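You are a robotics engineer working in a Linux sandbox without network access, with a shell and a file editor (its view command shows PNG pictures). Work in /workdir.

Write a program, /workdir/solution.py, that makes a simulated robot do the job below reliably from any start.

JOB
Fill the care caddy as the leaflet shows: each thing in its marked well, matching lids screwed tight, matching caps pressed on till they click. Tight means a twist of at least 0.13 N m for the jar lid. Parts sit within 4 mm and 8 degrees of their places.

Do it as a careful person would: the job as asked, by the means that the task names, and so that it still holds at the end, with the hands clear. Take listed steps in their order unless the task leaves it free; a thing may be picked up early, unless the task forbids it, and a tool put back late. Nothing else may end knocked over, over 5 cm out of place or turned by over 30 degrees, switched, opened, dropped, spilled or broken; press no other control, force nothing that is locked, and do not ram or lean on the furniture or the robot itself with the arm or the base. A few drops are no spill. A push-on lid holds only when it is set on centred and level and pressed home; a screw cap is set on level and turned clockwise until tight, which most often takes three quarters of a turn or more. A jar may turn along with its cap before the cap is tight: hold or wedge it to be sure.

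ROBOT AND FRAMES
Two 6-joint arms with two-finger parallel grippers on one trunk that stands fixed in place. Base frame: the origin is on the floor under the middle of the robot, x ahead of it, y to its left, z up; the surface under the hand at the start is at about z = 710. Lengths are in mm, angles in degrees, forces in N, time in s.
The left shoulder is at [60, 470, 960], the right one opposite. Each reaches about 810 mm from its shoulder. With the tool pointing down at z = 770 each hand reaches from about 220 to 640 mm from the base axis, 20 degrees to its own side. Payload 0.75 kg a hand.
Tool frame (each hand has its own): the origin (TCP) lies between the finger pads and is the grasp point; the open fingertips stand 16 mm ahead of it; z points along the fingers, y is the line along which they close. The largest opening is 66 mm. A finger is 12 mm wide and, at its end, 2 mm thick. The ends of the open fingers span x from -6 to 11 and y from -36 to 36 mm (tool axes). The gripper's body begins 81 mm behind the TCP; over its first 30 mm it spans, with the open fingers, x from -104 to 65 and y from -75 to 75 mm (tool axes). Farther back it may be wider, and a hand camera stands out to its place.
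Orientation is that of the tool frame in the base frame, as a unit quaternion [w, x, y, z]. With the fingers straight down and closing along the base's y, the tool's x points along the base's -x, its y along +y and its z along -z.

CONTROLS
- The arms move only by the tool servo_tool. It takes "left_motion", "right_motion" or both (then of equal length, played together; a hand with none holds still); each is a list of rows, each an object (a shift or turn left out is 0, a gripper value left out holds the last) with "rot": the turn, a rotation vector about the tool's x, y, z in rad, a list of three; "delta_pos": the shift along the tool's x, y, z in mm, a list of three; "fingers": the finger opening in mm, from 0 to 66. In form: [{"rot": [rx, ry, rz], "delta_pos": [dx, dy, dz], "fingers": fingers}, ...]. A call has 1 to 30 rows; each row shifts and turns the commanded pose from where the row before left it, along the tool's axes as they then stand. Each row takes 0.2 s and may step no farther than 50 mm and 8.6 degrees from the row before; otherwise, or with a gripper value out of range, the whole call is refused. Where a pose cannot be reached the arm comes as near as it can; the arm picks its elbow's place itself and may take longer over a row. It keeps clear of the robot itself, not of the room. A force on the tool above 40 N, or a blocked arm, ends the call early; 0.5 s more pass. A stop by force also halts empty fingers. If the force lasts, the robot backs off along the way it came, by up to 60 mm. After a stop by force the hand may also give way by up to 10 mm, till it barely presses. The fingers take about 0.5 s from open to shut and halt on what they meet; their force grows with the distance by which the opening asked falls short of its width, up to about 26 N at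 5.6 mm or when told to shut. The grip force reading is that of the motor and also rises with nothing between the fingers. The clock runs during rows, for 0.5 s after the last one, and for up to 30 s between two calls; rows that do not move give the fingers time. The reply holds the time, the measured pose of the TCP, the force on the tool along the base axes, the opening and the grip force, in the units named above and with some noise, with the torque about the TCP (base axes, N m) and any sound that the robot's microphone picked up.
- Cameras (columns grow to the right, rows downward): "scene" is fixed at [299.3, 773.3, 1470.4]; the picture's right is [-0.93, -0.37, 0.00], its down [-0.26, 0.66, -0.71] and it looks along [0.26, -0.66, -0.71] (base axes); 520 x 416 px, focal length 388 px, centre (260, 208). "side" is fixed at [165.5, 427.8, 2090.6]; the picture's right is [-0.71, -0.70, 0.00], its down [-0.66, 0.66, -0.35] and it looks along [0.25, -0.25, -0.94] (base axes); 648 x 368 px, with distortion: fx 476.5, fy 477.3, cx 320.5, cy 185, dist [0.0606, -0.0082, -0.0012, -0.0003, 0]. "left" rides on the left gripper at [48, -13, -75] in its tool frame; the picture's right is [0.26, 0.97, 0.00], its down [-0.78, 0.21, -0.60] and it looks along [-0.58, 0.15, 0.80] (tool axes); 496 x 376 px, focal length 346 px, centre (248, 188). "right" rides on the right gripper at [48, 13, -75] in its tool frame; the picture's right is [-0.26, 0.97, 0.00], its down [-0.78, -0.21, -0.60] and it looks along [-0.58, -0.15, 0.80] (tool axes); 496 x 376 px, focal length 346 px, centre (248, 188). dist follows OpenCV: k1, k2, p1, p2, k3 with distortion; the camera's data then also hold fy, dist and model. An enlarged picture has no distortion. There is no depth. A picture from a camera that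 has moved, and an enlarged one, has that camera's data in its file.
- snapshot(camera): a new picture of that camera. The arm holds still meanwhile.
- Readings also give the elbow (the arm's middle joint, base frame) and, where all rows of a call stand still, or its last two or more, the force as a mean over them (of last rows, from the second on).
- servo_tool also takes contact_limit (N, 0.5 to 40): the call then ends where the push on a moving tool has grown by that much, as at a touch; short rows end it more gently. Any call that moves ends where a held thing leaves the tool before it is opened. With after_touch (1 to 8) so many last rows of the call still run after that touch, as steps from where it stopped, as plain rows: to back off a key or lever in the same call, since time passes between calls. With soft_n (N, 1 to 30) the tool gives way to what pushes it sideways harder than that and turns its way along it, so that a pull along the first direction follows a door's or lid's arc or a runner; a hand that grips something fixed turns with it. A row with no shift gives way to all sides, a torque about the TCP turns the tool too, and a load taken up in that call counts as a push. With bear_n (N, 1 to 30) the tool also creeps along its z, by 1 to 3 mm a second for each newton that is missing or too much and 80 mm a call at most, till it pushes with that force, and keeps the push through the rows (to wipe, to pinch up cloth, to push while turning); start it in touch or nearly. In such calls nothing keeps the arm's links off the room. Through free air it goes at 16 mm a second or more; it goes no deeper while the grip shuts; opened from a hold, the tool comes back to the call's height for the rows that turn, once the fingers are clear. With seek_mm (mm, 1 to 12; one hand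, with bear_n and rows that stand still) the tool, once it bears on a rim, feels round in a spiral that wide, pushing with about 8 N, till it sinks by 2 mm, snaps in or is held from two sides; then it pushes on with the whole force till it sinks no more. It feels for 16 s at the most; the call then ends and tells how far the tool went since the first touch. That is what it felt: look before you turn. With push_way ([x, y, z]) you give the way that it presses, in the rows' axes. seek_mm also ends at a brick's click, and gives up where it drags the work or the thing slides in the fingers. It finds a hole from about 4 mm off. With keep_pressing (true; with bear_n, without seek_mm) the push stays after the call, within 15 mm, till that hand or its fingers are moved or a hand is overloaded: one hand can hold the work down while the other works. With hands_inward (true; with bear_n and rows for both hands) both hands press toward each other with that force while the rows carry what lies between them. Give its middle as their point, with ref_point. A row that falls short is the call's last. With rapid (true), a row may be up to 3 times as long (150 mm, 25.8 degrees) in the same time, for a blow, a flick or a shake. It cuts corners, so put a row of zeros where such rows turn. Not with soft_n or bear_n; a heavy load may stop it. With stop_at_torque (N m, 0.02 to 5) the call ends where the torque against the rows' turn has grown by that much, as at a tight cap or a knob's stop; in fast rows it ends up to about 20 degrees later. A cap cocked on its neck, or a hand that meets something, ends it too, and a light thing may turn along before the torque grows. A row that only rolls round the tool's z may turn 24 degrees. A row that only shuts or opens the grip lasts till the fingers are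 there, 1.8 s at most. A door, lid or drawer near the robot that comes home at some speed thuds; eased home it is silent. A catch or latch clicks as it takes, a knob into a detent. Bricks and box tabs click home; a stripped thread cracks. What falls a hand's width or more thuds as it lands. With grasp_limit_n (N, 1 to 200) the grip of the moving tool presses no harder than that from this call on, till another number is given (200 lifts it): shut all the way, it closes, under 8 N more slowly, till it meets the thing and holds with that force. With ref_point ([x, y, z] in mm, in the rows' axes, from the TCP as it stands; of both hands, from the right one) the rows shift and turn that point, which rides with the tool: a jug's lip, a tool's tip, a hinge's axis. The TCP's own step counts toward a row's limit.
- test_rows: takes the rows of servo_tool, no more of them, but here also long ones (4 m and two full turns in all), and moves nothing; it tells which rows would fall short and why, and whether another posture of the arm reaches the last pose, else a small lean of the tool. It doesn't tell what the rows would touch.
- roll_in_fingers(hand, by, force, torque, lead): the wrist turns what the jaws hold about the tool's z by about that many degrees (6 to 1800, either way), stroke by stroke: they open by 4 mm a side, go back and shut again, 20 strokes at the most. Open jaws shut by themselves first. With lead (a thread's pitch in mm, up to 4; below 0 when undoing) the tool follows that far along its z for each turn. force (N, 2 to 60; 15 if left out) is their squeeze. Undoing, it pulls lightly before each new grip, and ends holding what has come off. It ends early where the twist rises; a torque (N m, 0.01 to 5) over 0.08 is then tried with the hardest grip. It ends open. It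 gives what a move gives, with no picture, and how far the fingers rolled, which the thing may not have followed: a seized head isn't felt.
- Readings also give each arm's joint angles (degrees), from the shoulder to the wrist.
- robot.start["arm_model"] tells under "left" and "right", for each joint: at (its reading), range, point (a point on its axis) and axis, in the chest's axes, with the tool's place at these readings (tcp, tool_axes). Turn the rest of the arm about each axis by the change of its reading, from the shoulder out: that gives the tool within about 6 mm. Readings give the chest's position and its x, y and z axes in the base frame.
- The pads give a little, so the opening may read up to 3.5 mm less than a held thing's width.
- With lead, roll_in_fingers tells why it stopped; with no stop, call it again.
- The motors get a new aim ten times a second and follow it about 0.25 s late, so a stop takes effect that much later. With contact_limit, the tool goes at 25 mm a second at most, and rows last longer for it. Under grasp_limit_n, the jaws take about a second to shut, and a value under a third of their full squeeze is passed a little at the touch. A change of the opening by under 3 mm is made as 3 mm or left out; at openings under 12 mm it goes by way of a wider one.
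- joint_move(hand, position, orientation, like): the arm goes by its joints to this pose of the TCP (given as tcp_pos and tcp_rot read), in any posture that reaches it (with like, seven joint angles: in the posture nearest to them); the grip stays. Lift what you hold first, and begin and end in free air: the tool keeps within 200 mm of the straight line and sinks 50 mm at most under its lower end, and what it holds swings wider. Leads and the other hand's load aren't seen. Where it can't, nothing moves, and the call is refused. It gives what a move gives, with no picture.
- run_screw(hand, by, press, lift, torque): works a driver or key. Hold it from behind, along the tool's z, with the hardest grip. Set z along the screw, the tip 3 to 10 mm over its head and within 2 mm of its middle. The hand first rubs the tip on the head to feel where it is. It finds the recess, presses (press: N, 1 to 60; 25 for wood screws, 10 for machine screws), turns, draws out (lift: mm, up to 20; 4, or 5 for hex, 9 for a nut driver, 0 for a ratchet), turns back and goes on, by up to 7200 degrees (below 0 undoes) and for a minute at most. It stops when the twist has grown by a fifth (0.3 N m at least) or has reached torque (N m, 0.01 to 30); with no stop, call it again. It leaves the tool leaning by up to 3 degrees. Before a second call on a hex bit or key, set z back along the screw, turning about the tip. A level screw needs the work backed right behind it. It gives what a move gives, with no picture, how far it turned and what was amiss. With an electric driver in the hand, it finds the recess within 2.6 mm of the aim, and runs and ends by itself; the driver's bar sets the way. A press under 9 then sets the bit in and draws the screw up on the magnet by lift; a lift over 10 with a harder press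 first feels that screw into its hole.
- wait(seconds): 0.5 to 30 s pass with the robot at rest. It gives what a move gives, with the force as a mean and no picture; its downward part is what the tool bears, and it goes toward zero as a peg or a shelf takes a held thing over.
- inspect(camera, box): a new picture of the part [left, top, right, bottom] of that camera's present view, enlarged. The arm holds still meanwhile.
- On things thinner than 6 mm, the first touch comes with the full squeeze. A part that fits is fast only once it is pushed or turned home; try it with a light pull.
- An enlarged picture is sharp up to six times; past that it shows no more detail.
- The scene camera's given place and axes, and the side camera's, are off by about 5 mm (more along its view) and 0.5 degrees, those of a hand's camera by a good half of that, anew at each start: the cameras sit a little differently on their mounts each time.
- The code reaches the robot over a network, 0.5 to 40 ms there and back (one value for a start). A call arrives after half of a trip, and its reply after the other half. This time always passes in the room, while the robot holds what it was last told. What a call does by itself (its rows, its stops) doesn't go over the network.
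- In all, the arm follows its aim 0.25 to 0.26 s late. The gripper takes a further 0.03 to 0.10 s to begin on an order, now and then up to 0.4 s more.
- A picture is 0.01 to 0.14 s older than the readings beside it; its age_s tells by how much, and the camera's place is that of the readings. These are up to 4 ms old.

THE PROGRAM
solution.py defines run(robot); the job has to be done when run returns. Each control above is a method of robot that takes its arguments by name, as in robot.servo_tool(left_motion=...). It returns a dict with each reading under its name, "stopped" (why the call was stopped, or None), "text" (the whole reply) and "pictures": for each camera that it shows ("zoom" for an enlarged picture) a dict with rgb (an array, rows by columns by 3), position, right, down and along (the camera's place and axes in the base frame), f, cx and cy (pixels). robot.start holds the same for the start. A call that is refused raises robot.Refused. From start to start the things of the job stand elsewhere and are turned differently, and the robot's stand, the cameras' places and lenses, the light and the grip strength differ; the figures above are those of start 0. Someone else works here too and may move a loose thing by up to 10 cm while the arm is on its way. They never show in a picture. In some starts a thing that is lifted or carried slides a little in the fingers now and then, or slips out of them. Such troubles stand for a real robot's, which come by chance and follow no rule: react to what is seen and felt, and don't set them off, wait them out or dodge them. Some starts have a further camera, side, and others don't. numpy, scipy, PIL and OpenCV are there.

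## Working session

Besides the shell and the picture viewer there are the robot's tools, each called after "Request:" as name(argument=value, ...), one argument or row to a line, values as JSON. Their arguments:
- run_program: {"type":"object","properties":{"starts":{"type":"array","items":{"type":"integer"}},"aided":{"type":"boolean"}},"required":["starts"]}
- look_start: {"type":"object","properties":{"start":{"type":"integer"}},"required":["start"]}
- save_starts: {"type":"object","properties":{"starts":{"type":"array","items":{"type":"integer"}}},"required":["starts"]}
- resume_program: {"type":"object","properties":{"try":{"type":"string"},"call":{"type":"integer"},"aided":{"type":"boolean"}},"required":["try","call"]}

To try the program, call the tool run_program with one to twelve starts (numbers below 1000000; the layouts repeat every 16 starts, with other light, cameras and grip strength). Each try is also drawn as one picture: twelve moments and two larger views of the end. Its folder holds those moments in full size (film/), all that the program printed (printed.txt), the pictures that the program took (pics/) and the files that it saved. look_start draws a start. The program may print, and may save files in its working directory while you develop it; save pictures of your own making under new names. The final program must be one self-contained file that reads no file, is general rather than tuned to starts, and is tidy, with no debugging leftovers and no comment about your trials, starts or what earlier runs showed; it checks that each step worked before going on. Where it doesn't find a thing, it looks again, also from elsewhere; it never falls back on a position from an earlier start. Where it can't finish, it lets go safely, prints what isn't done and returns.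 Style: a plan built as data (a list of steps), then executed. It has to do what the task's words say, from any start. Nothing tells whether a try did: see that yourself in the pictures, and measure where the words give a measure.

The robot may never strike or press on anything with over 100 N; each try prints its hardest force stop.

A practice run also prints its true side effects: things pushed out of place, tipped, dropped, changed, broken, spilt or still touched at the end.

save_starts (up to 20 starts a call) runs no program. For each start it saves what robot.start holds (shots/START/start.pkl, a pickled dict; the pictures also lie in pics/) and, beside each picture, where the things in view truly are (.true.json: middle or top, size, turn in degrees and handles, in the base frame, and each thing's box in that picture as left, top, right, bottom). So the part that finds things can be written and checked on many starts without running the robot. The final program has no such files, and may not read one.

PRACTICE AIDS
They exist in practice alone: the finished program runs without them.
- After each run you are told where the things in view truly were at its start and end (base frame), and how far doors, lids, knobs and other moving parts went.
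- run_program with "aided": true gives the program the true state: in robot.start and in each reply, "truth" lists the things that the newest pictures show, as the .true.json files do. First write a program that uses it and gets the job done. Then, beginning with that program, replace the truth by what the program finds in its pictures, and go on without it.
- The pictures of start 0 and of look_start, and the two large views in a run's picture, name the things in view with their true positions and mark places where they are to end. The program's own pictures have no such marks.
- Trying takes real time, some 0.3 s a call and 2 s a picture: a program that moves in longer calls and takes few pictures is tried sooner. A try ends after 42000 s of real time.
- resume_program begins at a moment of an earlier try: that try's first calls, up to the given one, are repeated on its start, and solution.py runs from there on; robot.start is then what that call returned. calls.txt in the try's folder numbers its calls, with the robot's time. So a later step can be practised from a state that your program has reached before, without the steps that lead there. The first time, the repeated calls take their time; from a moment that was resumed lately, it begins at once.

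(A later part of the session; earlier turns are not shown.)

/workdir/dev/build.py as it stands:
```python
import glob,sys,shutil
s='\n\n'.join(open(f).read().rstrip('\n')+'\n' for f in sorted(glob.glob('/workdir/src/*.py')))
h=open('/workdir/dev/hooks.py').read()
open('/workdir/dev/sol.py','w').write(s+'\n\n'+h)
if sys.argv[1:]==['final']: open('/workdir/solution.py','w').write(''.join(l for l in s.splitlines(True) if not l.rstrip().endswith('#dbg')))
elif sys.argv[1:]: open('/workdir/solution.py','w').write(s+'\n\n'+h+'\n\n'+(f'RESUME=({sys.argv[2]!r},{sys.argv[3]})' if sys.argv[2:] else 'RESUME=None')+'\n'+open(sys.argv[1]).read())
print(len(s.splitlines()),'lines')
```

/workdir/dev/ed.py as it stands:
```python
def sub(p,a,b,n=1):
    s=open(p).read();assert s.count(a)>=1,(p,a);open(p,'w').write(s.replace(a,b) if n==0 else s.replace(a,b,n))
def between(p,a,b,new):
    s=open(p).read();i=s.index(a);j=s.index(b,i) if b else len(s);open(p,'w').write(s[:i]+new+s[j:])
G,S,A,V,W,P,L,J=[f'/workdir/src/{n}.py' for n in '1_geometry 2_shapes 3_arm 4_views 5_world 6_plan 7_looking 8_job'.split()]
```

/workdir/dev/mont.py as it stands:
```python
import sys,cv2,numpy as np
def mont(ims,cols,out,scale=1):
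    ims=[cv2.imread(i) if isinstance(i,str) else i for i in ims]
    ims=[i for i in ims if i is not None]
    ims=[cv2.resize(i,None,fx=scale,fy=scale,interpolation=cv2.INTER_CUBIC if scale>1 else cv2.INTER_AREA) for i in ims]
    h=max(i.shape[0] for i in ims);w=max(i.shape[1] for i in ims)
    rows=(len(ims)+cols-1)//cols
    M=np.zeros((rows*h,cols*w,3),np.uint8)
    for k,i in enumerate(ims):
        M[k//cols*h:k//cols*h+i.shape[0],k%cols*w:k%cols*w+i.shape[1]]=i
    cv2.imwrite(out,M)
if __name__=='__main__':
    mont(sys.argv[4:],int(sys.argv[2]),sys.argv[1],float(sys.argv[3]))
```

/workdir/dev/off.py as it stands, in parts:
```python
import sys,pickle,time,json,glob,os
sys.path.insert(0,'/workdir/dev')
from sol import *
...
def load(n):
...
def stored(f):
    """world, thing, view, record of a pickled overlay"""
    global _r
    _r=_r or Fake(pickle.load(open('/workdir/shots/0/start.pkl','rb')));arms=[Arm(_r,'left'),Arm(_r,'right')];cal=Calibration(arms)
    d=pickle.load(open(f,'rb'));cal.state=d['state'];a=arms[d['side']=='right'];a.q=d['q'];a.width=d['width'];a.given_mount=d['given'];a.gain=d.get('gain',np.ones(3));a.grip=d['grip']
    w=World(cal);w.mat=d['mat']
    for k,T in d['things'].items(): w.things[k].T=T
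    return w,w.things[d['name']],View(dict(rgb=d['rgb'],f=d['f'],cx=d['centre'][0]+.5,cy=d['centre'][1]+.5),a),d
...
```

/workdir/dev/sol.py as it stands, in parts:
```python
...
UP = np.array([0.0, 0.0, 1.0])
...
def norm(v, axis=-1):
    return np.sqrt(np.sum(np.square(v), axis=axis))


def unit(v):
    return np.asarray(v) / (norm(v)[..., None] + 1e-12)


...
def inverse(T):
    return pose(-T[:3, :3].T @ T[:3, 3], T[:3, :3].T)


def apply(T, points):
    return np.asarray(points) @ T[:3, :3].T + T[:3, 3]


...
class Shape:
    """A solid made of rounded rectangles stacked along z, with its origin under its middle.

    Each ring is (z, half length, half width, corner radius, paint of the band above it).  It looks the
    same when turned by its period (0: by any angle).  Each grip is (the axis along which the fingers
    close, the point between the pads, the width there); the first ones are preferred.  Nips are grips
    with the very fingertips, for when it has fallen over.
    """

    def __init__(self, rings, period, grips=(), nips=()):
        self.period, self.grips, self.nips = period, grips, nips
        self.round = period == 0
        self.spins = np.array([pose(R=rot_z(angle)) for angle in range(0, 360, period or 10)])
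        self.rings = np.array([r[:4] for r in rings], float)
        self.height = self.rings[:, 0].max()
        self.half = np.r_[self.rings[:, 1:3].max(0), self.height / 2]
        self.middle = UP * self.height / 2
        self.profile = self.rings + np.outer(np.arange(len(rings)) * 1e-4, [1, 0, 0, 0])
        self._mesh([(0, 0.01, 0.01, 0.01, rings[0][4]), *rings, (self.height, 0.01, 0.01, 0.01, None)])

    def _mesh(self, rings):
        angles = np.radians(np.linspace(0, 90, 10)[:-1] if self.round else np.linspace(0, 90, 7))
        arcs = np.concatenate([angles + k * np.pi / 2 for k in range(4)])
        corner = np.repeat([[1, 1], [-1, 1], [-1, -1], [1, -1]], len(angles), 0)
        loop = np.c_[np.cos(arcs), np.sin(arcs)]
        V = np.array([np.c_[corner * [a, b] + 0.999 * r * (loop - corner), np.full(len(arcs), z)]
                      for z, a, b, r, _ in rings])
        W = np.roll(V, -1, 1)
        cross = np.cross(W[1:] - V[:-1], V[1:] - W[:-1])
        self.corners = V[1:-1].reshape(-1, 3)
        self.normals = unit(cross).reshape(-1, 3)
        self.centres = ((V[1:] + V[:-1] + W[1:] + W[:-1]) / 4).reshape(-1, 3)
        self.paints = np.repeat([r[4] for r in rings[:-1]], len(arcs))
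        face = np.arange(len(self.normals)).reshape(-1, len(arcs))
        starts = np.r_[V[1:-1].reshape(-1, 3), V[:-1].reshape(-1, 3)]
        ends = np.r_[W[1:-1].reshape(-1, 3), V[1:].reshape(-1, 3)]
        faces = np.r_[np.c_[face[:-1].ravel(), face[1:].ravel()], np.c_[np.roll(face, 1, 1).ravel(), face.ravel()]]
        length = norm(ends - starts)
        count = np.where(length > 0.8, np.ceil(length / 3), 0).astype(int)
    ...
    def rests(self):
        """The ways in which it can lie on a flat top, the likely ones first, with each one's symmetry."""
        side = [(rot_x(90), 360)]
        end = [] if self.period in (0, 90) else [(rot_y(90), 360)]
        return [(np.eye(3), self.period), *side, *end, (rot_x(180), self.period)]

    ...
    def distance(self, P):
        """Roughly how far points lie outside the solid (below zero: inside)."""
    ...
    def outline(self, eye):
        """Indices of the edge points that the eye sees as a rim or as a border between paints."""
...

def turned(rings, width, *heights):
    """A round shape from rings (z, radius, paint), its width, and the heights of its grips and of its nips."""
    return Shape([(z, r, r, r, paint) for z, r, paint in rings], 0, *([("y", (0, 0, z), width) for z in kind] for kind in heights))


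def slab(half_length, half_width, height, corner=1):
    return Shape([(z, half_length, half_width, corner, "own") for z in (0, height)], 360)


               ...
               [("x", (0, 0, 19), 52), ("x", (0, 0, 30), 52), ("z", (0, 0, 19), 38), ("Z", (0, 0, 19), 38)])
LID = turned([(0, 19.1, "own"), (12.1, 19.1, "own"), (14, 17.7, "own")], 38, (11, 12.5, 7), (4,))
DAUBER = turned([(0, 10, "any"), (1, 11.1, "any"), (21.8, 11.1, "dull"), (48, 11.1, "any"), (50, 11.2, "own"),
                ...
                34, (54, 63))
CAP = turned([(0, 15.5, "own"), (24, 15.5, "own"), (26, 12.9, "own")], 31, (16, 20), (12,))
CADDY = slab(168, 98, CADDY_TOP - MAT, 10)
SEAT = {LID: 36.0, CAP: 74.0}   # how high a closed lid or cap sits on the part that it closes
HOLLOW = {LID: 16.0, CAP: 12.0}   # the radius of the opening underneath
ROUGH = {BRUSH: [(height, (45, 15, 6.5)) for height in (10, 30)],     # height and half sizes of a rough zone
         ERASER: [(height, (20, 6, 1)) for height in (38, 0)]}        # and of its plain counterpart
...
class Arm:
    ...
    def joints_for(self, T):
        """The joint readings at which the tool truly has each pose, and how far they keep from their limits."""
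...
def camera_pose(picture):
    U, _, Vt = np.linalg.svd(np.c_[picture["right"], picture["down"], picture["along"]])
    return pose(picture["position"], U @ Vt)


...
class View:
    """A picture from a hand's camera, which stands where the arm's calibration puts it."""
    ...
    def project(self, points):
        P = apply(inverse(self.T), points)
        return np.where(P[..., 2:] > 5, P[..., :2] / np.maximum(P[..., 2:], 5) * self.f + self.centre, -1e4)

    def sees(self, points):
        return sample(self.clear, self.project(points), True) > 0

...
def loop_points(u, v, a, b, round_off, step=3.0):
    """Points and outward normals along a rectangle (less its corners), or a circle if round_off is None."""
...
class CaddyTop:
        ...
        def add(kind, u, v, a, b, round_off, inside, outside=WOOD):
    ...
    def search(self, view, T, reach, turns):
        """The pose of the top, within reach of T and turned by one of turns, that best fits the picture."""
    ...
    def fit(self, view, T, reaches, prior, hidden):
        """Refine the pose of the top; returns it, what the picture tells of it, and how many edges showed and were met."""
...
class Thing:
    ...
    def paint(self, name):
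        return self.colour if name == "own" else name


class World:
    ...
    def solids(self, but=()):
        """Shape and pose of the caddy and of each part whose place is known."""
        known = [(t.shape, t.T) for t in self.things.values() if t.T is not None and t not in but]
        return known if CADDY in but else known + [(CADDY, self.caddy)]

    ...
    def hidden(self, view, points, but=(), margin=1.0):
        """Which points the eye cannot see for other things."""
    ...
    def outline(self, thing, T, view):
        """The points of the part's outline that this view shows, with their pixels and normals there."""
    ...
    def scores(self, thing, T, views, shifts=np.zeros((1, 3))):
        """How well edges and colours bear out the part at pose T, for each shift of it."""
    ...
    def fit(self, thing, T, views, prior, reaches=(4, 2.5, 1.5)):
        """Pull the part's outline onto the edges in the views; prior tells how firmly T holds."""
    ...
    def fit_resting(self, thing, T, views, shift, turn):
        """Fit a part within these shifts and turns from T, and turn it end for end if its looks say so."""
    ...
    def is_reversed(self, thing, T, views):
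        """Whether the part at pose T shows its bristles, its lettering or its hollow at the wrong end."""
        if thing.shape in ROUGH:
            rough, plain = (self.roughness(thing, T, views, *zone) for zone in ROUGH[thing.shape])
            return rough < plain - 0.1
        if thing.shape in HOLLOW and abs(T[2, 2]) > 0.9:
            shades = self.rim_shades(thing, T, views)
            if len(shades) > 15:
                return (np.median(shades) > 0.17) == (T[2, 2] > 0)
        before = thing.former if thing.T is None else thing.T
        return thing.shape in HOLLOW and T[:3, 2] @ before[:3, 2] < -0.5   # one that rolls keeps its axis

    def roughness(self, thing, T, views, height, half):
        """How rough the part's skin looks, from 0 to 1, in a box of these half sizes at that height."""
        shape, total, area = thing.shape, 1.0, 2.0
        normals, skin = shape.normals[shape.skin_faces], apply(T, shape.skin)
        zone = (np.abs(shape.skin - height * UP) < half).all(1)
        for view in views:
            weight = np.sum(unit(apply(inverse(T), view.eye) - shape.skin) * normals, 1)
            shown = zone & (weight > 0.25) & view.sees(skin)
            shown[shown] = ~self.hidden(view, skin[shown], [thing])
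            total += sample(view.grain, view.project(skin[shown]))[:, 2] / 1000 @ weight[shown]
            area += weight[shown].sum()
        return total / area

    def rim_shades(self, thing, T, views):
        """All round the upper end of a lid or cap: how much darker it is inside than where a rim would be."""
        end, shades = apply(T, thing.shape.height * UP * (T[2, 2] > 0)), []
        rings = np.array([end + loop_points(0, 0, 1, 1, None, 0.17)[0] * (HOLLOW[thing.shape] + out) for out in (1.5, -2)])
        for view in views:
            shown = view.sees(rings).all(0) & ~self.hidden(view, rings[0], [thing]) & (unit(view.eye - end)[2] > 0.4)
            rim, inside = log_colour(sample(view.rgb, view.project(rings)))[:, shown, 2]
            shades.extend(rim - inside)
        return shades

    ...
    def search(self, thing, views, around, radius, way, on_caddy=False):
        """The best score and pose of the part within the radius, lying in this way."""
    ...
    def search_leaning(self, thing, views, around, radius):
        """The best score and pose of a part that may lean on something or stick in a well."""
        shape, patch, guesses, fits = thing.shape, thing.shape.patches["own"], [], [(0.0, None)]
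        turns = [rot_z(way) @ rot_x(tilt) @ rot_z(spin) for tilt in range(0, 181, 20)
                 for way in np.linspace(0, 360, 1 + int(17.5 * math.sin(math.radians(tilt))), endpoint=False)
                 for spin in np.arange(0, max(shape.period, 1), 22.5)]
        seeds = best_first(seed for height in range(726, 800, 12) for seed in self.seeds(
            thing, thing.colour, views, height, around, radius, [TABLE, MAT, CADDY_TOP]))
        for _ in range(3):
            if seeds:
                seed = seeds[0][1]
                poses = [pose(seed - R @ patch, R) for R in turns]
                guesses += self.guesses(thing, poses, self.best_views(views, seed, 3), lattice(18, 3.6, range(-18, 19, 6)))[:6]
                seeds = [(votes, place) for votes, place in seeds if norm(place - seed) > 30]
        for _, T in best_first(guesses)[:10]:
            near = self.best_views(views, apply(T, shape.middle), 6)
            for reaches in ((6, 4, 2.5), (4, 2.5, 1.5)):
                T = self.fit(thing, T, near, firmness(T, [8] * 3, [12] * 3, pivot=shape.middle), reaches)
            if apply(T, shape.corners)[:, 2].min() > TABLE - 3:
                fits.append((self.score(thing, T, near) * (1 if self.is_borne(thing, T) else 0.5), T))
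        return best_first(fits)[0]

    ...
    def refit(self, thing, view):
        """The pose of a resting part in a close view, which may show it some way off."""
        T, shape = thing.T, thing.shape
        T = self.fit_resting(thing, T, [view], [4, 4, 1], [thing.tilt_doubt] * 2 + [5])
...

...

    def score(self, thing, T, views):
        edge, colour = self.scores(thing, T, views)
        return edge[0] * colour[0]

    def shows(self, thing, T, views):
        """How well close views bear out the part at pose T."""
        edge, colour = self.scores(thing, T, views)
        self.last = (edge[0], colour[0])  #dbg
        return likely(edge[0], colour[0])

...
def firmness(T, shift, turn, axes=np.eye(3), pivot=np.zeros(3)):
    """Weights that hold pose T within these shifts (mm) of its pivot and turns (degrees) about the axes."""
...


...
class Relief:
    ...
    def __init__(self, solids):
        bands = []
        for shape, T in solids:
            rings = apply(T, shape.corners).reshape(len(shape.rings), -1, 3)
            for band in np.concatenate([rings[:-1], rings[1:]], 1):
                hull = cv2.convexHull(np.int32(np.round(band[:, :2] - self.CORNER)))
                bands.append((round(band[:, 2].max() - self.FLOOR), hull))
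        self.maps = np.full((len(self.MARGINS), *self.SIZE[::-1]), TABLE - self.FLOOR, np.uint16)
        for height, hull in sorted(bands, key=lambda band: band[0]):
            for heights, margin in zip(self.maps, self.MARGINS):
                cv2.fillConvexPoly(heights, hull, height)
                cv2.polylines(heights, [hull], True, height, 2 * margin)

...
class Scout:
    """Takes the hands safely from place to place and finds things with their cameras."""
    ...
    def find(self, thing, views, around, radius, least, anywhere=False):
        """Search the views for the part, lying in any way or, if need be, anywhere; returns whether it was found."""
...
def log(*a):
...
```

```bash
cd /workdir; cat >> dev/off.py <<'E'
def views_at(run,pkl,count):
    """world, thing, the last count views up to a stored overlay"""
    from PIL import Image
    w,t,v,d=stored(f'{run}/d/{pkl}.pkl');n=int(pkl[:4]);a=v.arm;views=[]
    fs=sorted((int(os.path.basename(f).split('_')[0]),f) for f in glob.glob(f'{run}/pics/*_{a.side}.json'))
    for k,f in [x for x in fs if x[0]<=n][-count:]:
        p=json.load(open(f));p['rgb']=np.array(Image.open(f[:-4]+'png').convert('RGB'));a.q=a.joints_for(camera_pose(p)@inverse(a.given_mount))[0];views.append(View(p,a))
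    return w,t,views,d
def overlay(w,t,T,v,size=300,span=90):
    m=apply(T,t.shape.middle); c=v.project(m); r=span/2*v.f/norm(m-v.eye)
    M=np.array([[2*r/size,0,c[0]-r],[0,2*r/size,c[1]-r]])
    im=cv2.warpAffine(np.ascontiguousarray(v.rgb[...,::-1]),M,(size,size),flags=cv2.INTER_CUBIC|cv2.WARP_INVERSE_MAP)
    for q in w.outline(t,T,v)[2]: cv2.circle(im,tuple(np.int32(np.round((q-c+r)*size/2/r))),1,(0,255,255),-1)
    return im
E
python3 - <<'E'
import sys; sys.path.insert(0,'/workdir/dev')
from ed import *
sub(S,'''    with the very fingertips, for when it has fallen over.
    """

    def __init__(self, rings, period, grips=(), nips=()):
        self.period, self.grips, self.nips = period, grips, nips''','''    with the very fingertips, for when it has fallen over.  Hollow is the radius of an opening underneath.
    """

    def __init__(self, rings, period, grips=(), nips=(), hollow=0):
        self.period, self.grips, self.nips, self.hollow = period, grips, nips, hollow''')
sub(S,'''        self._mesh([(0, 0.01, 0.01, 0.01, rings[0][4]), *rings, (self.height, 0.01, 0.01, 0.01, None)])''',
'''        bottom = [(0.01, "inside"), (hollow, rings[0][4])] if hollow else [(0.01, rings[0][4])]
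        self._mesh([*((0, r, r, r, paint) for r, paint in bottom), *rings, (self.height, 0.01, 0.01, 0.01, None)])''')
sub(S,"self.corners = V[1:-1].reshape(-1, 3)\n","self.loops, self.corners = V[1:-1], V[1:-1].reshape(-1, 3)\n")
sub(P,"rings = apply(T, shape.corners).reshape(len(shape.rings), -1, 3)","rings = apply(T, shape.loops)")
between(S,"def turned(","def slab",'''def turned(rings, width, grips, nips=(), hollow=0):
    """A round shape from rings (z, radius, paint), its width, and the heights of its grips and of its nips."""
    grips, nips = ([("y", (0, 0, z), width) for z in heights] for heights in (grips, nips))
    return Shape([(z, r, r, r, paint) for z, r, paint in rings], 0, grips, nips, hollow)


''')
sub(S,'38, (11, 12.5, 7), (4,))','38, (11, 12.5, 7), (4,), hollow=16)')
sub(S,'31, (16, 20), (12,))','31, (16, 20), (12,), hollow=12)')
sub(S,"HOLLOW = {LID: 16.0, CAP: 12.0}   # the radius of the opening underneath\n","")
sub(W,'return self.colour if name == "own" else name','return self.colour if name in ("own", "inside") else name')
between(W,"        if thing.shape in HOLLOW and abs","    def roughness",'''        if thing.shape.hollow and abs(T[2, 2]) > 0.5:
            shades = self.rim_shades(thing, T, views)
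            if len(shades) > 15:
                return (np.median(shades) > 0.17) == (T[2, 2] > 0)
        before = thing.former if thing.T is None else thing.T
        return thing.shape.hollow and T[:3, 2] @ before[:3, 2] < -0.5   # one that rolls keeps its axis

''')
between(W,"        end, shades = apply(T, thing.shape.height","            rim, inside",'''        top, shades = T[2, 2] > 0, []
        circle = loop_points(0, 0, 1, 1, None, 0.17)[0]
        rings = apply(T, np.array([circle * (thing.shape.hollow + out) for out in (1.5, -2)]) + top * thing.shape.height * UP)
        for view in views:
            facing = unit(view.eye - rings[0]) @ T[:3, 2] * (1 if top else -1)
            shown = view.sees(rings).all(0) & ~self.hidden(view, rings[0], [thing]) & (facing > 0.4)
''')
sub(W,'''    def score(self, thing, T, views):
        edge, colour = self.scores(thing, T, views)
        return edge[0] * colour[0]
''','''    def score(self, thing, T, views):
        """How well the views bear out the part at pose T; it cannot lie inside another part."""
        edge, colour = self.scores(thing, T, views)
        skin = apply(T, thing.shape.skin)
        inside = np.any([shape.distance(apply(inverse(S), skin)) < -2 for shape, S in self.solids([thing, CADDY])], 0)
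        return edge[0] * colour[0] * max(1 - 3 * inside.mean(), 0)
''')
sub(W,'''            for reaches in ((6, 4, 2.5), (4, 2.5, 1.5)):
                T = self.fit(thing, T, near, firmness(T, [8] * 3, [12] * 3, pivot=shape.middle), reaches)
''','''            T = self.fit(thing, T, near, firmness(T, [8] * 3, [12] * 3, pivot=shape.middle), (6, 4, 2.5))
            T = self.fit_resting(thing, T, near, [8] * 3, [12] * 3)
''')
E
grep -n "HOLLOW\|shape.rings\|\.rings" src/*; python3 dev/build.py
cat > dev/t64.py <<'E'
import sys; sys.path.insert(0,'/workdir/dev')
from off import *
ims=[]
for run,pkl in [a.split(':') for a in sys.argv[1:]]:
    w,t,views,d=views_at('/workdir/runs/'+run,pkl,3);t.former=t.T;t.T=None;place=apply(d['T'],t.shape.middle)
    for on in (False,True):
        for way in t.shape.rests():
            sc,T=w.search(t,views,place,140,way,on)
            if sc>0.15: print(on,round(sc,2),apply(T,t.shape.middle),T[2,:3])
    t0=time.time();sc,T=w.search_leaning(t,views,place,140);print('lean',round(sc,2),apply(T,t.shape.middle),T[:3,2],time.time()-t0)
    ims+=[overlay(w,t,T,v) for v in views]
mont(ims,3,'/workdir/v/a.png')
E
python3 dev/t64.py 036_start232:0316_found 036_start232:0446_found 036_start232:0495_found
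```

```text
src/2_shapes.py:21:        self.rings = np.array([r[:4] for r in rings], float)
src/2_shapes.py:22:        self.height = self.rings[:, 0].max()
src/2_shapes.py:23:        self.half = np.r_[self.rings[:, 1:3].max(0), self.height / 2]
src/2_shapes.py:25:        self.profile = self.rings + np.outer(np.arange(len(rings)) * 1e-4, [1, 0, 0, 0])
2222 linesTraceback (most recent call last):
  File "/workdir/dev/t64.py", line 10, in <module>
    t0=time.time();sc,T=w.search_leaning(t,views,place,140);print('lean',round(sc,2),apply(T,t.shape.middle),T[:3,2],time.time()-t0)
                                                                                     ~~~~~^^^^^^^^^^^^^^^^^^
  File "/workdir/dev/sol.py", line 72, in apply
    return np.asarray(points) @ T[:3, :3].T + T[:3, 3]
                                ~^^^^^^^^
TypeError: 'NoneType' object is not subscriptable
```

View /workdir/v/a.png

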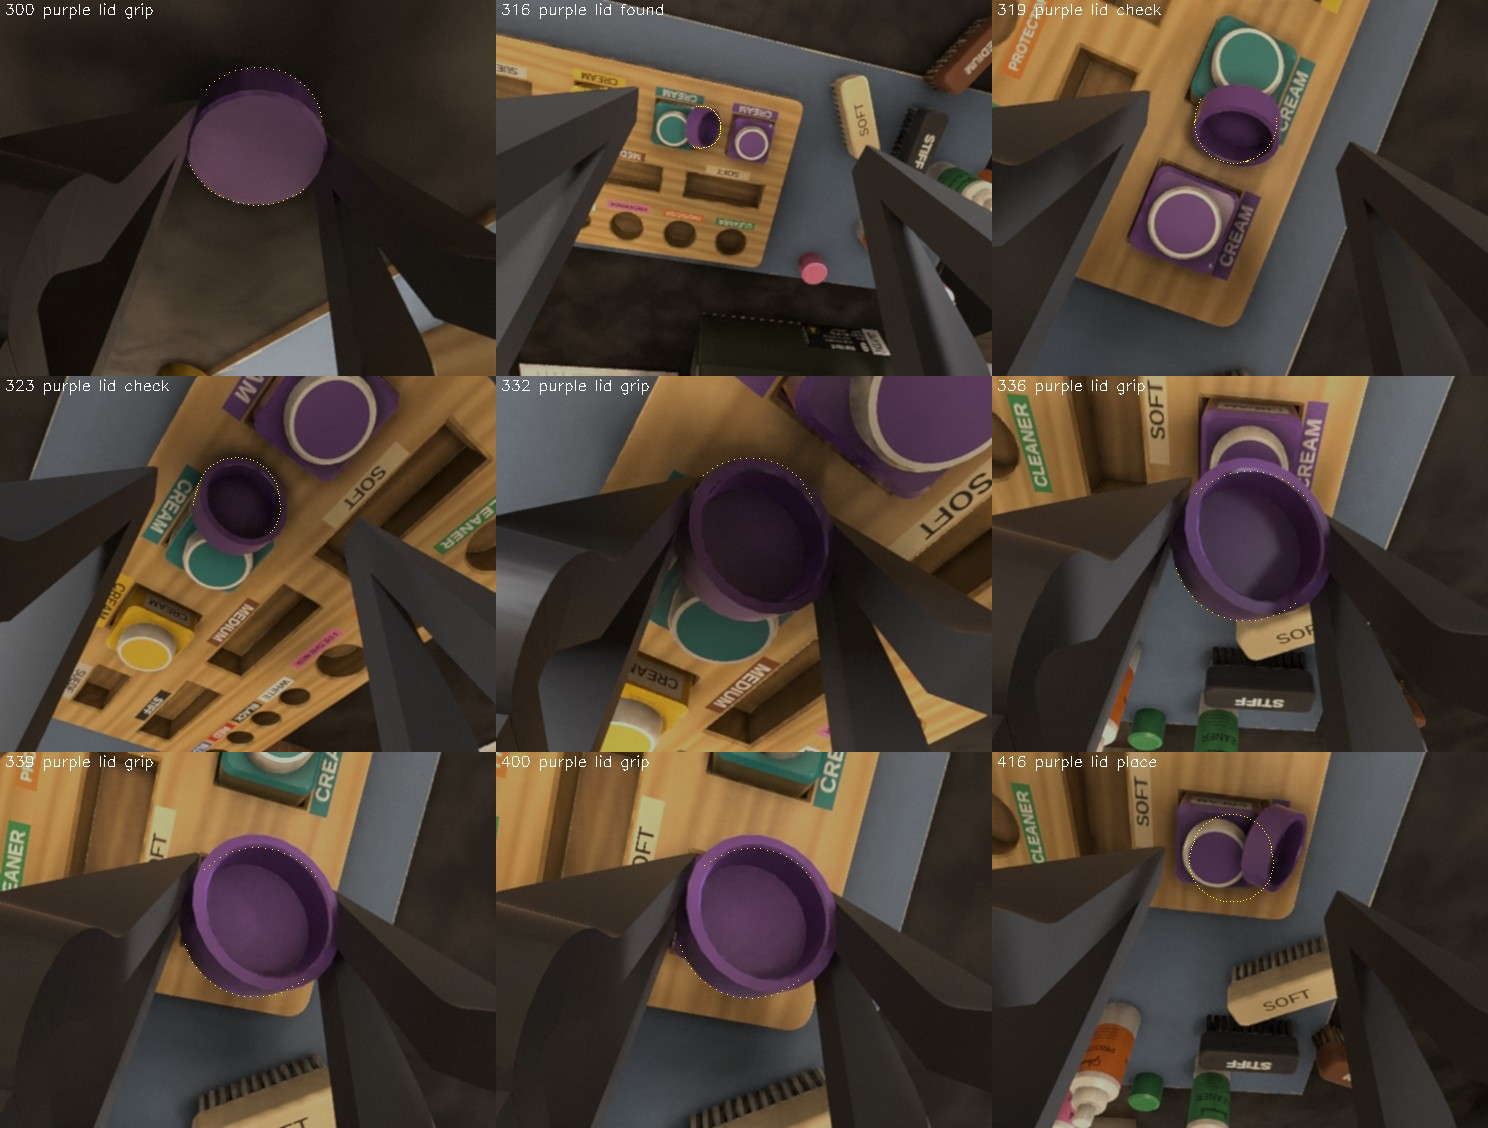

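```bash
cd /workdir; python3 - <<'E'
import sys; sys.path.insert(0,'/workdir/dev')
from off import *
w,t,views,d=views_at('/workdir/runs/036_start232','0316_found',3)
print(d['side'],[v.eye for v in views],stored('runs/036_start232/d/0316_found.pkl')[2].eye)
print([w.score(t,d['T'],[v]) for v in views],[w.scores(t,d['T'],[v]) for v in views])
E
ls runs/036_start232/pics/3[01]*png; sed -n 295,318p runs/036_start232/calls.txt | cut -c1-100
```

```text
left [array([248.14,  62.91, 823.85]), array([443.57, 155.06, 877.33]), array([440.8 , 174.18, 894.26])] [ 388.34  125.25 1085.29]
[0.0, 0.0, 0.0] [(array([0.]), array([0.])), (array([0.01]), array([0.])), (array([0.01]), array([0.]))]
runs/036_start232/pics/303_right.png
runs/036_start232/pics/307_right.png
295 431.8 s servo_tool
296 432.6 s servo_tool
297 433.7 s servo_tool
298 434.7 s wait
299 435.8 s wait
300 435.8 s snapshot
301 437.6 s servo_tool
302 444.8 s servo_tool
303 445.8 s wait
304 446.8 s servo_tool
305 447.9 s servo_tool
306 449.9 s servo_tool
307 450.9 s wait
308 457.5 s servo_tool
309 458.5 s wait
310 458.6 s snapshot
311 461.0 s servo_tool
312 462.0 s wait
313 462.0 s snapshot
314 464.4 s servo_tool
315 465.5 s wait
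316 465.5 s snapshot
317 492.5 s servo_tool
318 493.6 s wait
```

```bash
cd /workdir; ls runs/036_start232/pics/*.png | xargs -n1 basename | sort -n | tr '\n' ' '; grep -c snapshot runs/036_start232/calls.txt; cat runs/036_start232/pics/303_right.json | head -30
```

```text
000_left.png 000_right.png 000_scene.png 000_side.png 006_left.png 010_left.png 014_left.png 018_left.png 022_left.png 026_left.png 030_left.png 034_left.png 038_left.png 042_left.png 045_left.png 049_left.png 052_left.png 056_left.png 059_left.png 063_left.png 066_left.png 070_left.png 073_left.png 077_left.png 080_left.png 084_left.png 087_left.png 091_left.png 096_right.png 099_right.png 103_right.png 107_right.png 110_right.png 114_right.png 117_right.png 121_right.png 124_right.png 127_right.png 131_right.png 134_right.png 137_right.png 141_right.png 144_right.png 147_right.png 151_right.png 154_right.png 157_right.png 161_right.png 165_right.png 174_right.png 179_right.png 189_right.png 194_left.png 204_left.png 208_left.png 225_left.png 229_right.png 239_right.png 243_right.png 254_right.png 259_left.png 268_left.png 272_left.png 289_left.png 294_right.png 303_right.png 307_right.png 323_right.png 328_left.png 338_left.png 349_left.png 352_left.png 355_left.png 359_left.png 363_left.png 372_left.png 377_left.png 380_left.png 392_left.png 404_left.png 417_left.png 430_left.png 442_left.png 459_left.png 477_left.png 484_left.png 488_left.png 491_left.png 495_left.png 505_left.png 509_left.png 513_left.png 525_left.png 530_left.png 537_left.png 540_left.png 543_left.png 548_right.png 557_right.png 562_right.png 572_right.png 577_right.png 586_right.png 590_right.png 601_right.png 606_left.png 616_left.png 620_left.png 634_left.png 639_left.png 653_left.png 657_left.png 674_left.png 677_left.png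 692_left.png 696_right.png 706_right.png 710_right.png 720_right.png 724_left.png 733_left.png 737_left.png 752_left.png 756_left.png 770_left.png 775_left.png 790_left.png 793_left.png 808_left.png 813_right.png 820_right.png 823_right.png 826_right.png 830_left.png 833_left.png 836_left.png 839_left.png 842_left.png 845_left.png 848_left.png 851_left.png 854_left.png 858_left.png 861_left.png 864_left.png 867_left.png 870_left.png 873_left.png 877_right.png 880_right.png 883_right.png 886_right.png 889_right.png 892_right.png 895_right.png 898_right.png 901_right.png 904_right.png 907_right.png 910_right.png 925_left.png 941_left.png 945_left.png 962_left.png 965_left.png 974_left.png 978_left.png 998_left.png 1001_left.png 1010_left.png 1014_left.png 1025_left.png 1029_right.png 1038_right.png 1042_right.png 1059_right.png 1063_right.png 1072_right.png 1077_right.png 1095_right.png 1098_right.png 1107_right.png 1111_right.png 1127_right.png 1130_right.png 1139_right.png 1143_right.png 1160_right.png 1163_right.png 1173_right.png 1177_right.png 1194_right.png 1197_right.png 1206_right.png 1210_right.png 1227_right.png 1231_left.png 1240_left.png 1244_left.png 1266_left.png 1269_left.png 1278_left.png 1282_left.png 1304_left.png 1307_left.png 1316_left.png 1320_left.png 1335_left.png 1340_left.png 1349_left.png 1353_left.png 1377_left.png 1402_left.png 1413_left.png 1418_left.png 1448_left.png 1474_left.png 1483_left.png 1487_left.png 1508_left.png 1511_left.png 1514_left.png 1518_right.png 1521_right.png 1538_left.png 1541_left.png 1545_right.png 1548_right.png 224
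{"position": [451.5, -184.3, 806.5], "right": [-0.0488, 0.9885, 0.1432], "down": [0.5091, -0.0988, 0.855], "along": [0.8593, 0.1146, -0.4984], "f": 346.3, "cx": 248.0, "cy": 188.0, "age_s": 0.02}
```

```bash
cd /workdir; python3 - <<'E'
import sys; sys.path.insert(0,'/workdir/dev')
from ed import *
sub('/workdir/dev/off.py',"""    fs=sorted((int(os.path.basename(f).split('_')[0]),f) for f in glob.glob(f'{run}/pics/*_{a.side}.json'))
""","""    fs=sorted((f for f in glob.glob(f'{run}/pics/*.json') if '/000_' not in f and 'true' not in f),key=lambda f:int(os.path.basename(f).split('_')[0]))
    fs=list(zip([int(l.split()[0]) for l in open(f'{run}/calls.txt') if 'snapshot' in l],fs))
""")
E
python3 dev/t64.py 036_start232:0316_found 036_start232:0446_found 036_start232:0495_found
```

```text
True 0.3 [449.02 133.03 763.09] [-0.  1. -0.]
True 0.15 [454.09 126.46 751.1 ] [-0. -0.  1.]
lean 0.43 [442.1  175.02 778.06] [-0.49  0.72  0.49] 7.350263833999634
False 0.26 [444.8  170.37 751.  ] [-0. -0.  1.]
False 0.25 [440.14 169.   763.11] [-0.  1.  0.]
False 0.19 [447.87 169.66 751.01] [ 0. -0.  1.]
True 0.25 [440.61 166.91 751.04] [ 0. -0.  1.]
True 0.25 [440.01 168.95 763.11] [-0.  1. -0.]
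True 0.22 [440.39 168.99 751.  ] [ 0. -0.  1.]
lean 0.37 [439.89 168.66 764.02] [-0.91 -0.31  0.28] 4.943390369415283
False 0.5 [260.77  77.87 717.02] [ 0. -0.  1.]
False 0.28 [256.16  79.02 729.09] [-0.  1. -0.]
False 0.5 [260.83  77.87 717.05] [ 0. -0.  1.]
lean 0.51 [259.95  78.22 722.81] [-0.13  0.15  0.98] 5.440941333770752
```

View /workdir/v/a.png

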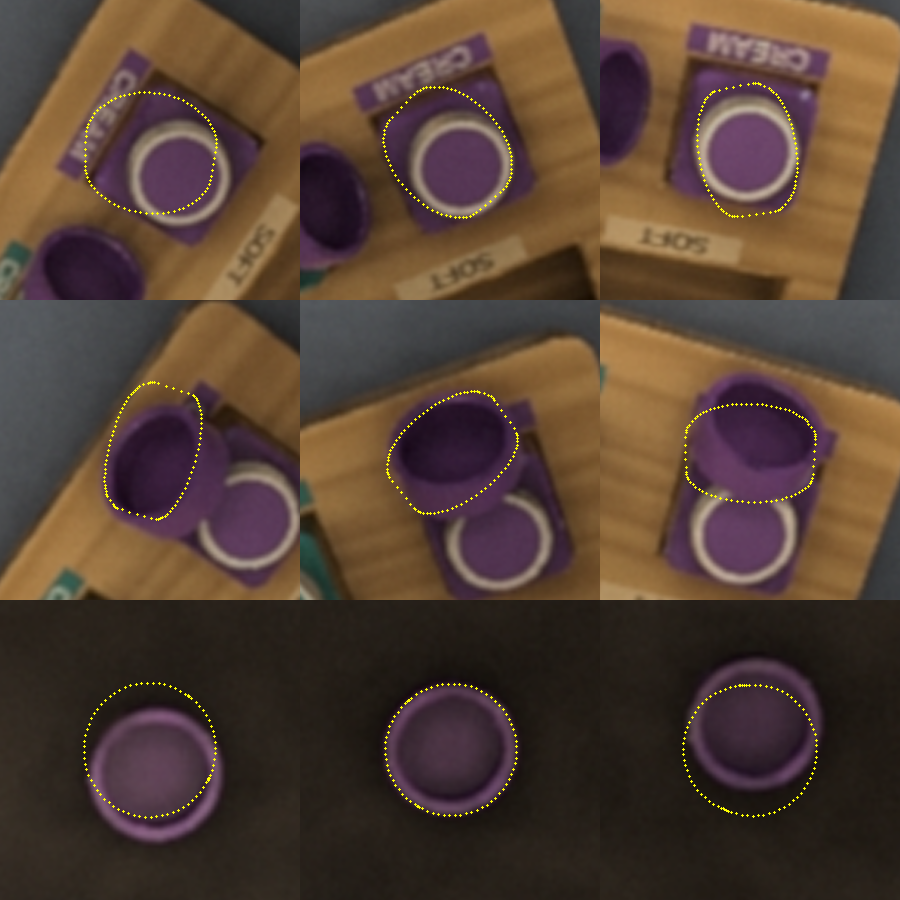

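```bash
cd /workdir; python3 - <<'E'
import sys; sys.path.insert(0,'/workdir/dev')
from ed import *
sub('/workdir/dev/off.py',"""a.q=a.joints_for(camera_pose(p)@inverse(a.given_mount))[0];views.append(View(p,a))
    return w,t""","""e=a.errors;a.errors=np.zeros(15);a.q=a.joints_for(camera_pose(p)@inverse(a.given_mount))[0];a.errors=e;views.append(View(p,a))
    return w,t""")
E
python3 dev/t64.py 036_start232:0316_found 036_start232:0446_found 036_start232:0495_found
```

```text
True 0.44 [459.15 129.54 763.06] [-0.  1. -0.]
lean 0.64 [459.53 124.03 758.74] [ 0.1  -0.82 -0.56] 4.032432556152344
True 0.42 [450.83 170.55 763.15] [-0.  1.  0.]
True 0.16 [456.64 165.99 750.95] [ 0. -0. -1.]
lean 0.54 [456.27 167.51 757.72] [ 0.8  -0.1  -0.59] 5.12986946105957
False 0.8 [275.02  68.25 716.69] [ 0.  0. -1.]
False 0.42 [272.53  69.14 729.05] [0. 1. 0.]
False 0.8 [275.01  68.26 716.74] [ 0.  0. -1.]Traceback (most recent call last):
  File "/workdir/dev/t64.py", line 10, in <module>
    t0=time.time();sc,T=w.search_leaning(t,views,place,140);print('lean',round(sc,2),apply(T,t.shape.middle),T[:3,2],time.time()-t0)
                                                                                     ~~~~~^^^^^^^^^^^^^^^^^^
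  File "/workdir/dev/sol.py", line 72, in apply
    return np.asarray(points) @ T[:3, :3].T + T[:3, 3]
                                ~^^^^^^^^
TypeError: 'NoneType' object is not subscriptable
```

View /workdir/v/a.png

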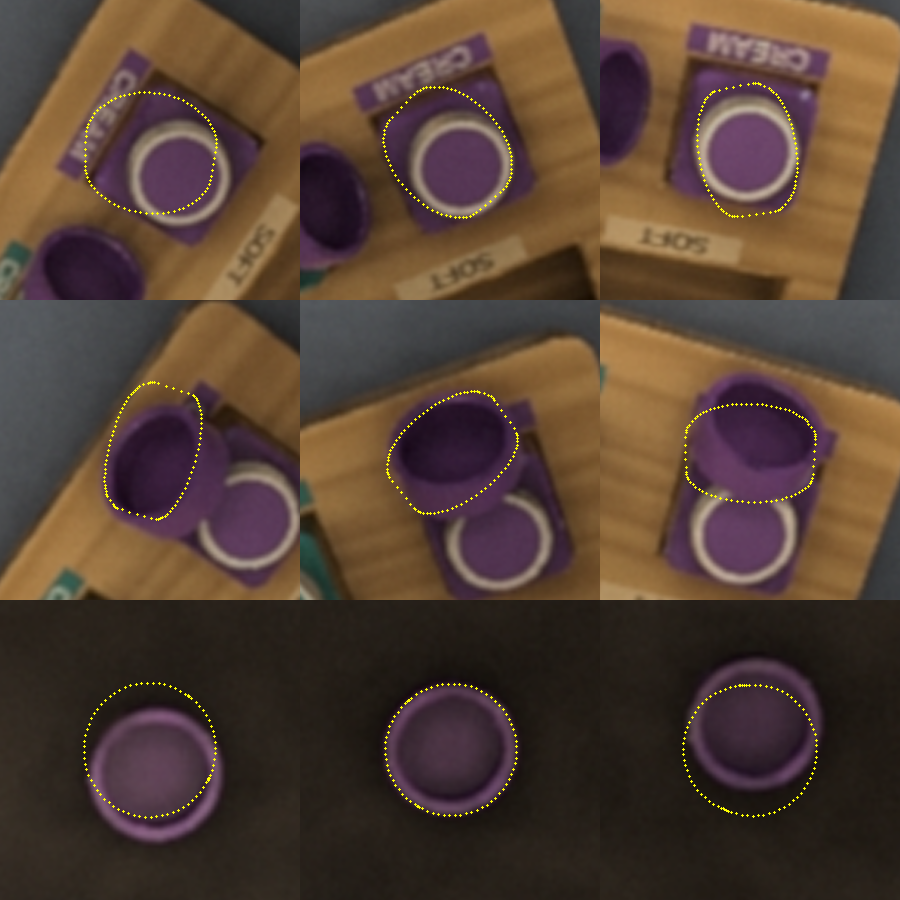

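```bash
cd /workdir; cat > dev/t65.py <<'E'
import sys; sys.path.insert(0,'/workdir/dev')
from off import *
run='/workdir/runs/036_start232';ims=[]
for pkl,closes in (('0316_found',['0319_check','0323_check']),('0446_found',['0450_check','0433_place'])):
    w,t,views,d=views_at(run,pkl,3);t.former=t.T;t.T=None;place=apply(d['T'],t.shape.middle)
    s=Scout.__new__(Scout);s.world=w;s.find(t,views,place,140,0.22,True);T=t.T;print(t.middle,T[:3,2])
    ims+=[overlay(w,t,T,v) for v in views]
    for c in closes:
        w,t,v,d=stored(f'{run}/d/{c}.pkl');t.T=T;S=w.refit(t,v);print(c,w.shows(t,S,[v]),apply(S,t.shape.middle),S[:3,2]);ims.append(overlay(w,t,S,v))
mont(ims,5,'/workdir/v/a.png')
E
python3 dev/t65.py
```

```text
[459.53 124.03 758.74] [ 0.1  -0.82 -0.56]
0319_check 0.6510824411809274 [458.28 124.39 759.92] [ 0.1  -0.82 -0.57]
0323_check 0.6290882311042957 [459.14 123.23 760.46] [ 0.11 -0.81 -0.58]
[456.27 167.51 757.72] [ 0.8  -0.1  -0.59]
0450_check 0.6147484948194719 [456.22 167.31 758.84] [ 0.79 -0.09 -0.6 ]
0433_place 0.6583279162674494 [455.08 168.58 757.84] [ 0.81 -0.14 -0.57]
```

View /workdir/v/a.png

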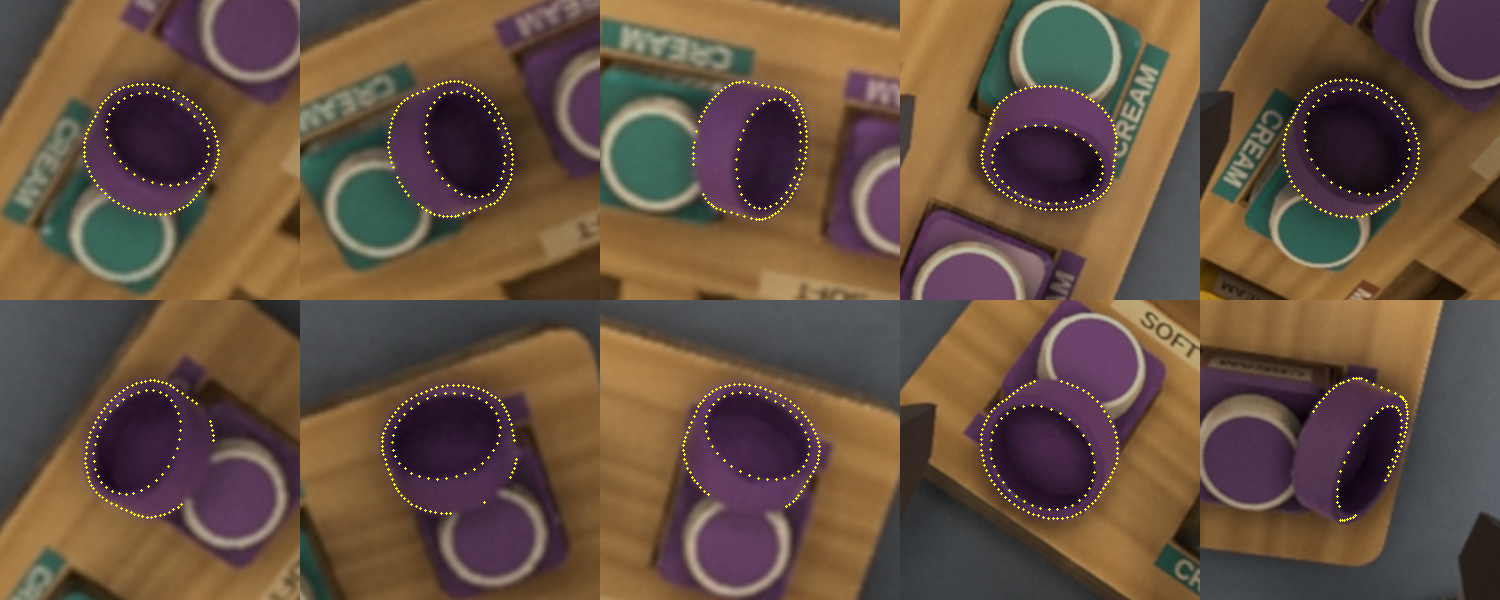

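```bash
cd /workdir; python3 - <<'E'
import glob,re,collections
sc=collections.defaultdict(list)
for f in sorted(glob.glob('runs/0[23]*/log.txt')):
    if int(f[5:8])<28: continue
    seen=set()
    for l in open(f):
        m=re.match(r'\[(\d+) \d+\] find (\w+ \w+) ([\d.]+)',l)
        if m and int(m[1])<170 and m[2] not in seen: seen.add(m[2]);sc[m[2]].append((float(m[3]),f[5:-8].split('start')[1]))
for k,v in sc.items(): v.sort();print(k,len(v),v[:4],v[len(v)//2][0])
E
```

```text
cleaner bottle 25 [(0.42, '105'), (0.51, '221'), (0.55, '213'), (0.55, '223')] 0.58
protector bottle 25 [(0.12, '105'), (0.52, '221'), (0.54, '223'), (0.55, '218')] 0.59
freshener bottle 25 [(0.33, '105'), (0.38, '228'), (0.41, '115'), (0.42, '115')] 0.56
purple jar 25 [(0.5, '210'), (0.52, '226'), (0.53, '110'), (0.53, '221')] 0.58
teal jar 25 [(0.56, '232'), (0.57, '221'), (0.57, '223'), (0.57, '225')] 0.62
yellow jar 25 [(0.44, '221'), (0.45, '232'), (0.49, '230'), (0.5, '228')] 0.57
purple lid 25 [(0.58, '115'), (0.58, '115'), (0.6, '225'), (0.65, '119')] 0.71
teal lid 25 [(0.48, '19'), (0.49, '227'), (0.52, '115'), (0.52, '115')] 0.65
yellow lid 25 [(0.35, '232'), (0.38, '107'), (0.52, '228'), (0.55, '110')] 0.65
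green cap 25 [(0.44, '105'), (0.53, '221'), (0.55, '223'), (0.59, '115')] 0.61
orange cap 25 [(0.22, '107'), (0.34, '19'), (0.42, '110'), (0.42, '221')] 0.56
pink cap 25 [(0.5, '105'), (0.64, '221'), (0.64, '226'), (0.65, '210')] 0.71
red dauber 25 [(0.54, '223'), (0.56, '221'), (0.57, '208'), (0.57, '213')] 0.59
blue dauber 25 [(0.46, '218'), (0.46, '28'), (0.5, '223'), (0.51, '119')] 0.57
medium brush 25 [(0.32, '221'), (0.32, '223'), (0.37, '110'), (0.42, '28')] 0.51
soft brush 25 [(0.47, '221'), (0.57, '223'), (0.59, '107'), (0.59, '213')] 0.68
suede eraser 25 [(0.41, '221'), (0.45, '224'), (0.52, '229'), (0.54, '213')] 0.6
white dauber 25 [(0.47, '115'), (0.47, '221'), (0.47, '227'), (0.48, '218')] 0.53
stiff brush 25 [(0.21, '105'), (0.26, '213'), (0.28, '230'), (0.28, '39')] 0.32
black dauber 25 [(0.29, '212'), (0.3, '105'), (0.3, '230'), (0.31, '228')] 0.34
```

```bash
cd /workdir; ls runs | tr '\n' ' '; ls runs/029_start105/d | wc -l; ls runs/028_start105; cat dev/t39.py dev/t40.py; grep -n "protector bottle" runs/029_start105/log.txt | head -5; grep "find protector\|find orange" runs/028*/log.txt | cut -c1-120
```

```text
002_start11 003_start13 004_start0 005_start0 005_start8 006_start0 007_start0 008_start0 009_start0 009_start21 009_start42 010_start1 010_start20 011_start0 011_start1 011_start2 011_start3 011_start4 011_start5 011_start6 011_start7 012_start10 012_start11 012_start12 012_start13 012_start14 012_start15 012_start8 012_start9 013_start0 014_start0 015_start0 016_start0 017_start0 017_start1 017_start2 018_start0 019_start0 019_start2 019_start3 019_start5 020_start1 020_start14 020_start7 020_start9 021_start17 021_start18 021_start27 021_start29 021_start31 021_start36 022_start29 023_start29 024_start19 024_start22 024_start24 024_start26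 024_start28 024_start37 024_start39 024_start41 028_start101 028_start105 028_start107 028_start110 028_start111 028_start113 028_start115 028_start119 028_start125 028_start132 028_start141 028_start159 029_start105 029_start107 029_start110 029_start115 029_start119 029_start19 029_start28 029_start39 030_start115 030_start208 030_start210 030_start212 030_start213 030_start218 030_start221 030_start223 031_start223 032_start224 033_start224 034_start212 035_start223 036_start225 036_start226 036_start227 036_start228 036_start229 036_start230 036_start231 036_start232 244
calls.txt
film.png
log.txt
printed.txt
solution.py
state137.pkl
"""find on stored surveys; results into /tmp/find/NAME.pkl"""
from off import *
import resource,sol
sol.log=lambda *a:None
os.makedirs('/tmp/find',exist_ok=True)
for key in sys.argv[1:]:
    t0=time.process_time()
    if key.isdigit(): r,arms,cal,views=load(int(key));n=int(key)
    else: arms,cal,views,d=survey('runs/'+key);n=int(key.split('start')[1])
    w=World(cal);w.find_mat([v for v in views if v.tag!='cal']);s=Scout.__new__(Scout);s.world=w;out={}
    for name in SEARCH_ORDER:
        t=w.things[name];s.find(t,views,(450,70),(260,620),.12)
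        out[name]=None if t.T is None else (inverse(cal.caddy)@t.T,w.score(t,t.T,w.best_views(views,t.middle,6)))
    pickle.dump((n,out),open(f'/tmp/find/{key}.pkl','wb'));print(key,round(time.process_time()-t0),'s',resource.getrusage(0).ru_maxrss//1024,'MB',flush=True)
from off import *
for f in sorted(glob.glob('/tmp/find/*.pkl')):
    n,out=pickle.load(open(f,'rb'));ref=pickle.load(open(f'/tmp/find/{n%16}.pkl','rb'))[1];bad=[]
    for k,v in out.items():
        sh=PARTS[k].shape
        if v is None or ref[k] is None: bad.append((k,None));continue
        d=norm(apply(v[0],sh.middle)-apply(ref[k][0],sh.middle));a=angle_between(v[0][:3,2],ref[k][0][:3,2])
        if d>4 or a>8 or v[1]<.22: bad.append((k,round(float(d),1),round(a),round(float(v[1]),2)))
    print(f[10:-4],n%16,'median',np.median([v[1] for v in out.values() if v]).round(2),bad)
46:[137 192] find protector bottle 0.12 None None
73:[147 238] find protector bottle 0.22 None None
129:[229 339] find protector bottle 0.57 [604.37 391.75 762.35] [-0. -0.  1.]
866:[1107 1586] SAVE 1107 protector bottle
867:[1107 1586] hop protector bottle left lean 10.02 open 54.0 None 2.32
```

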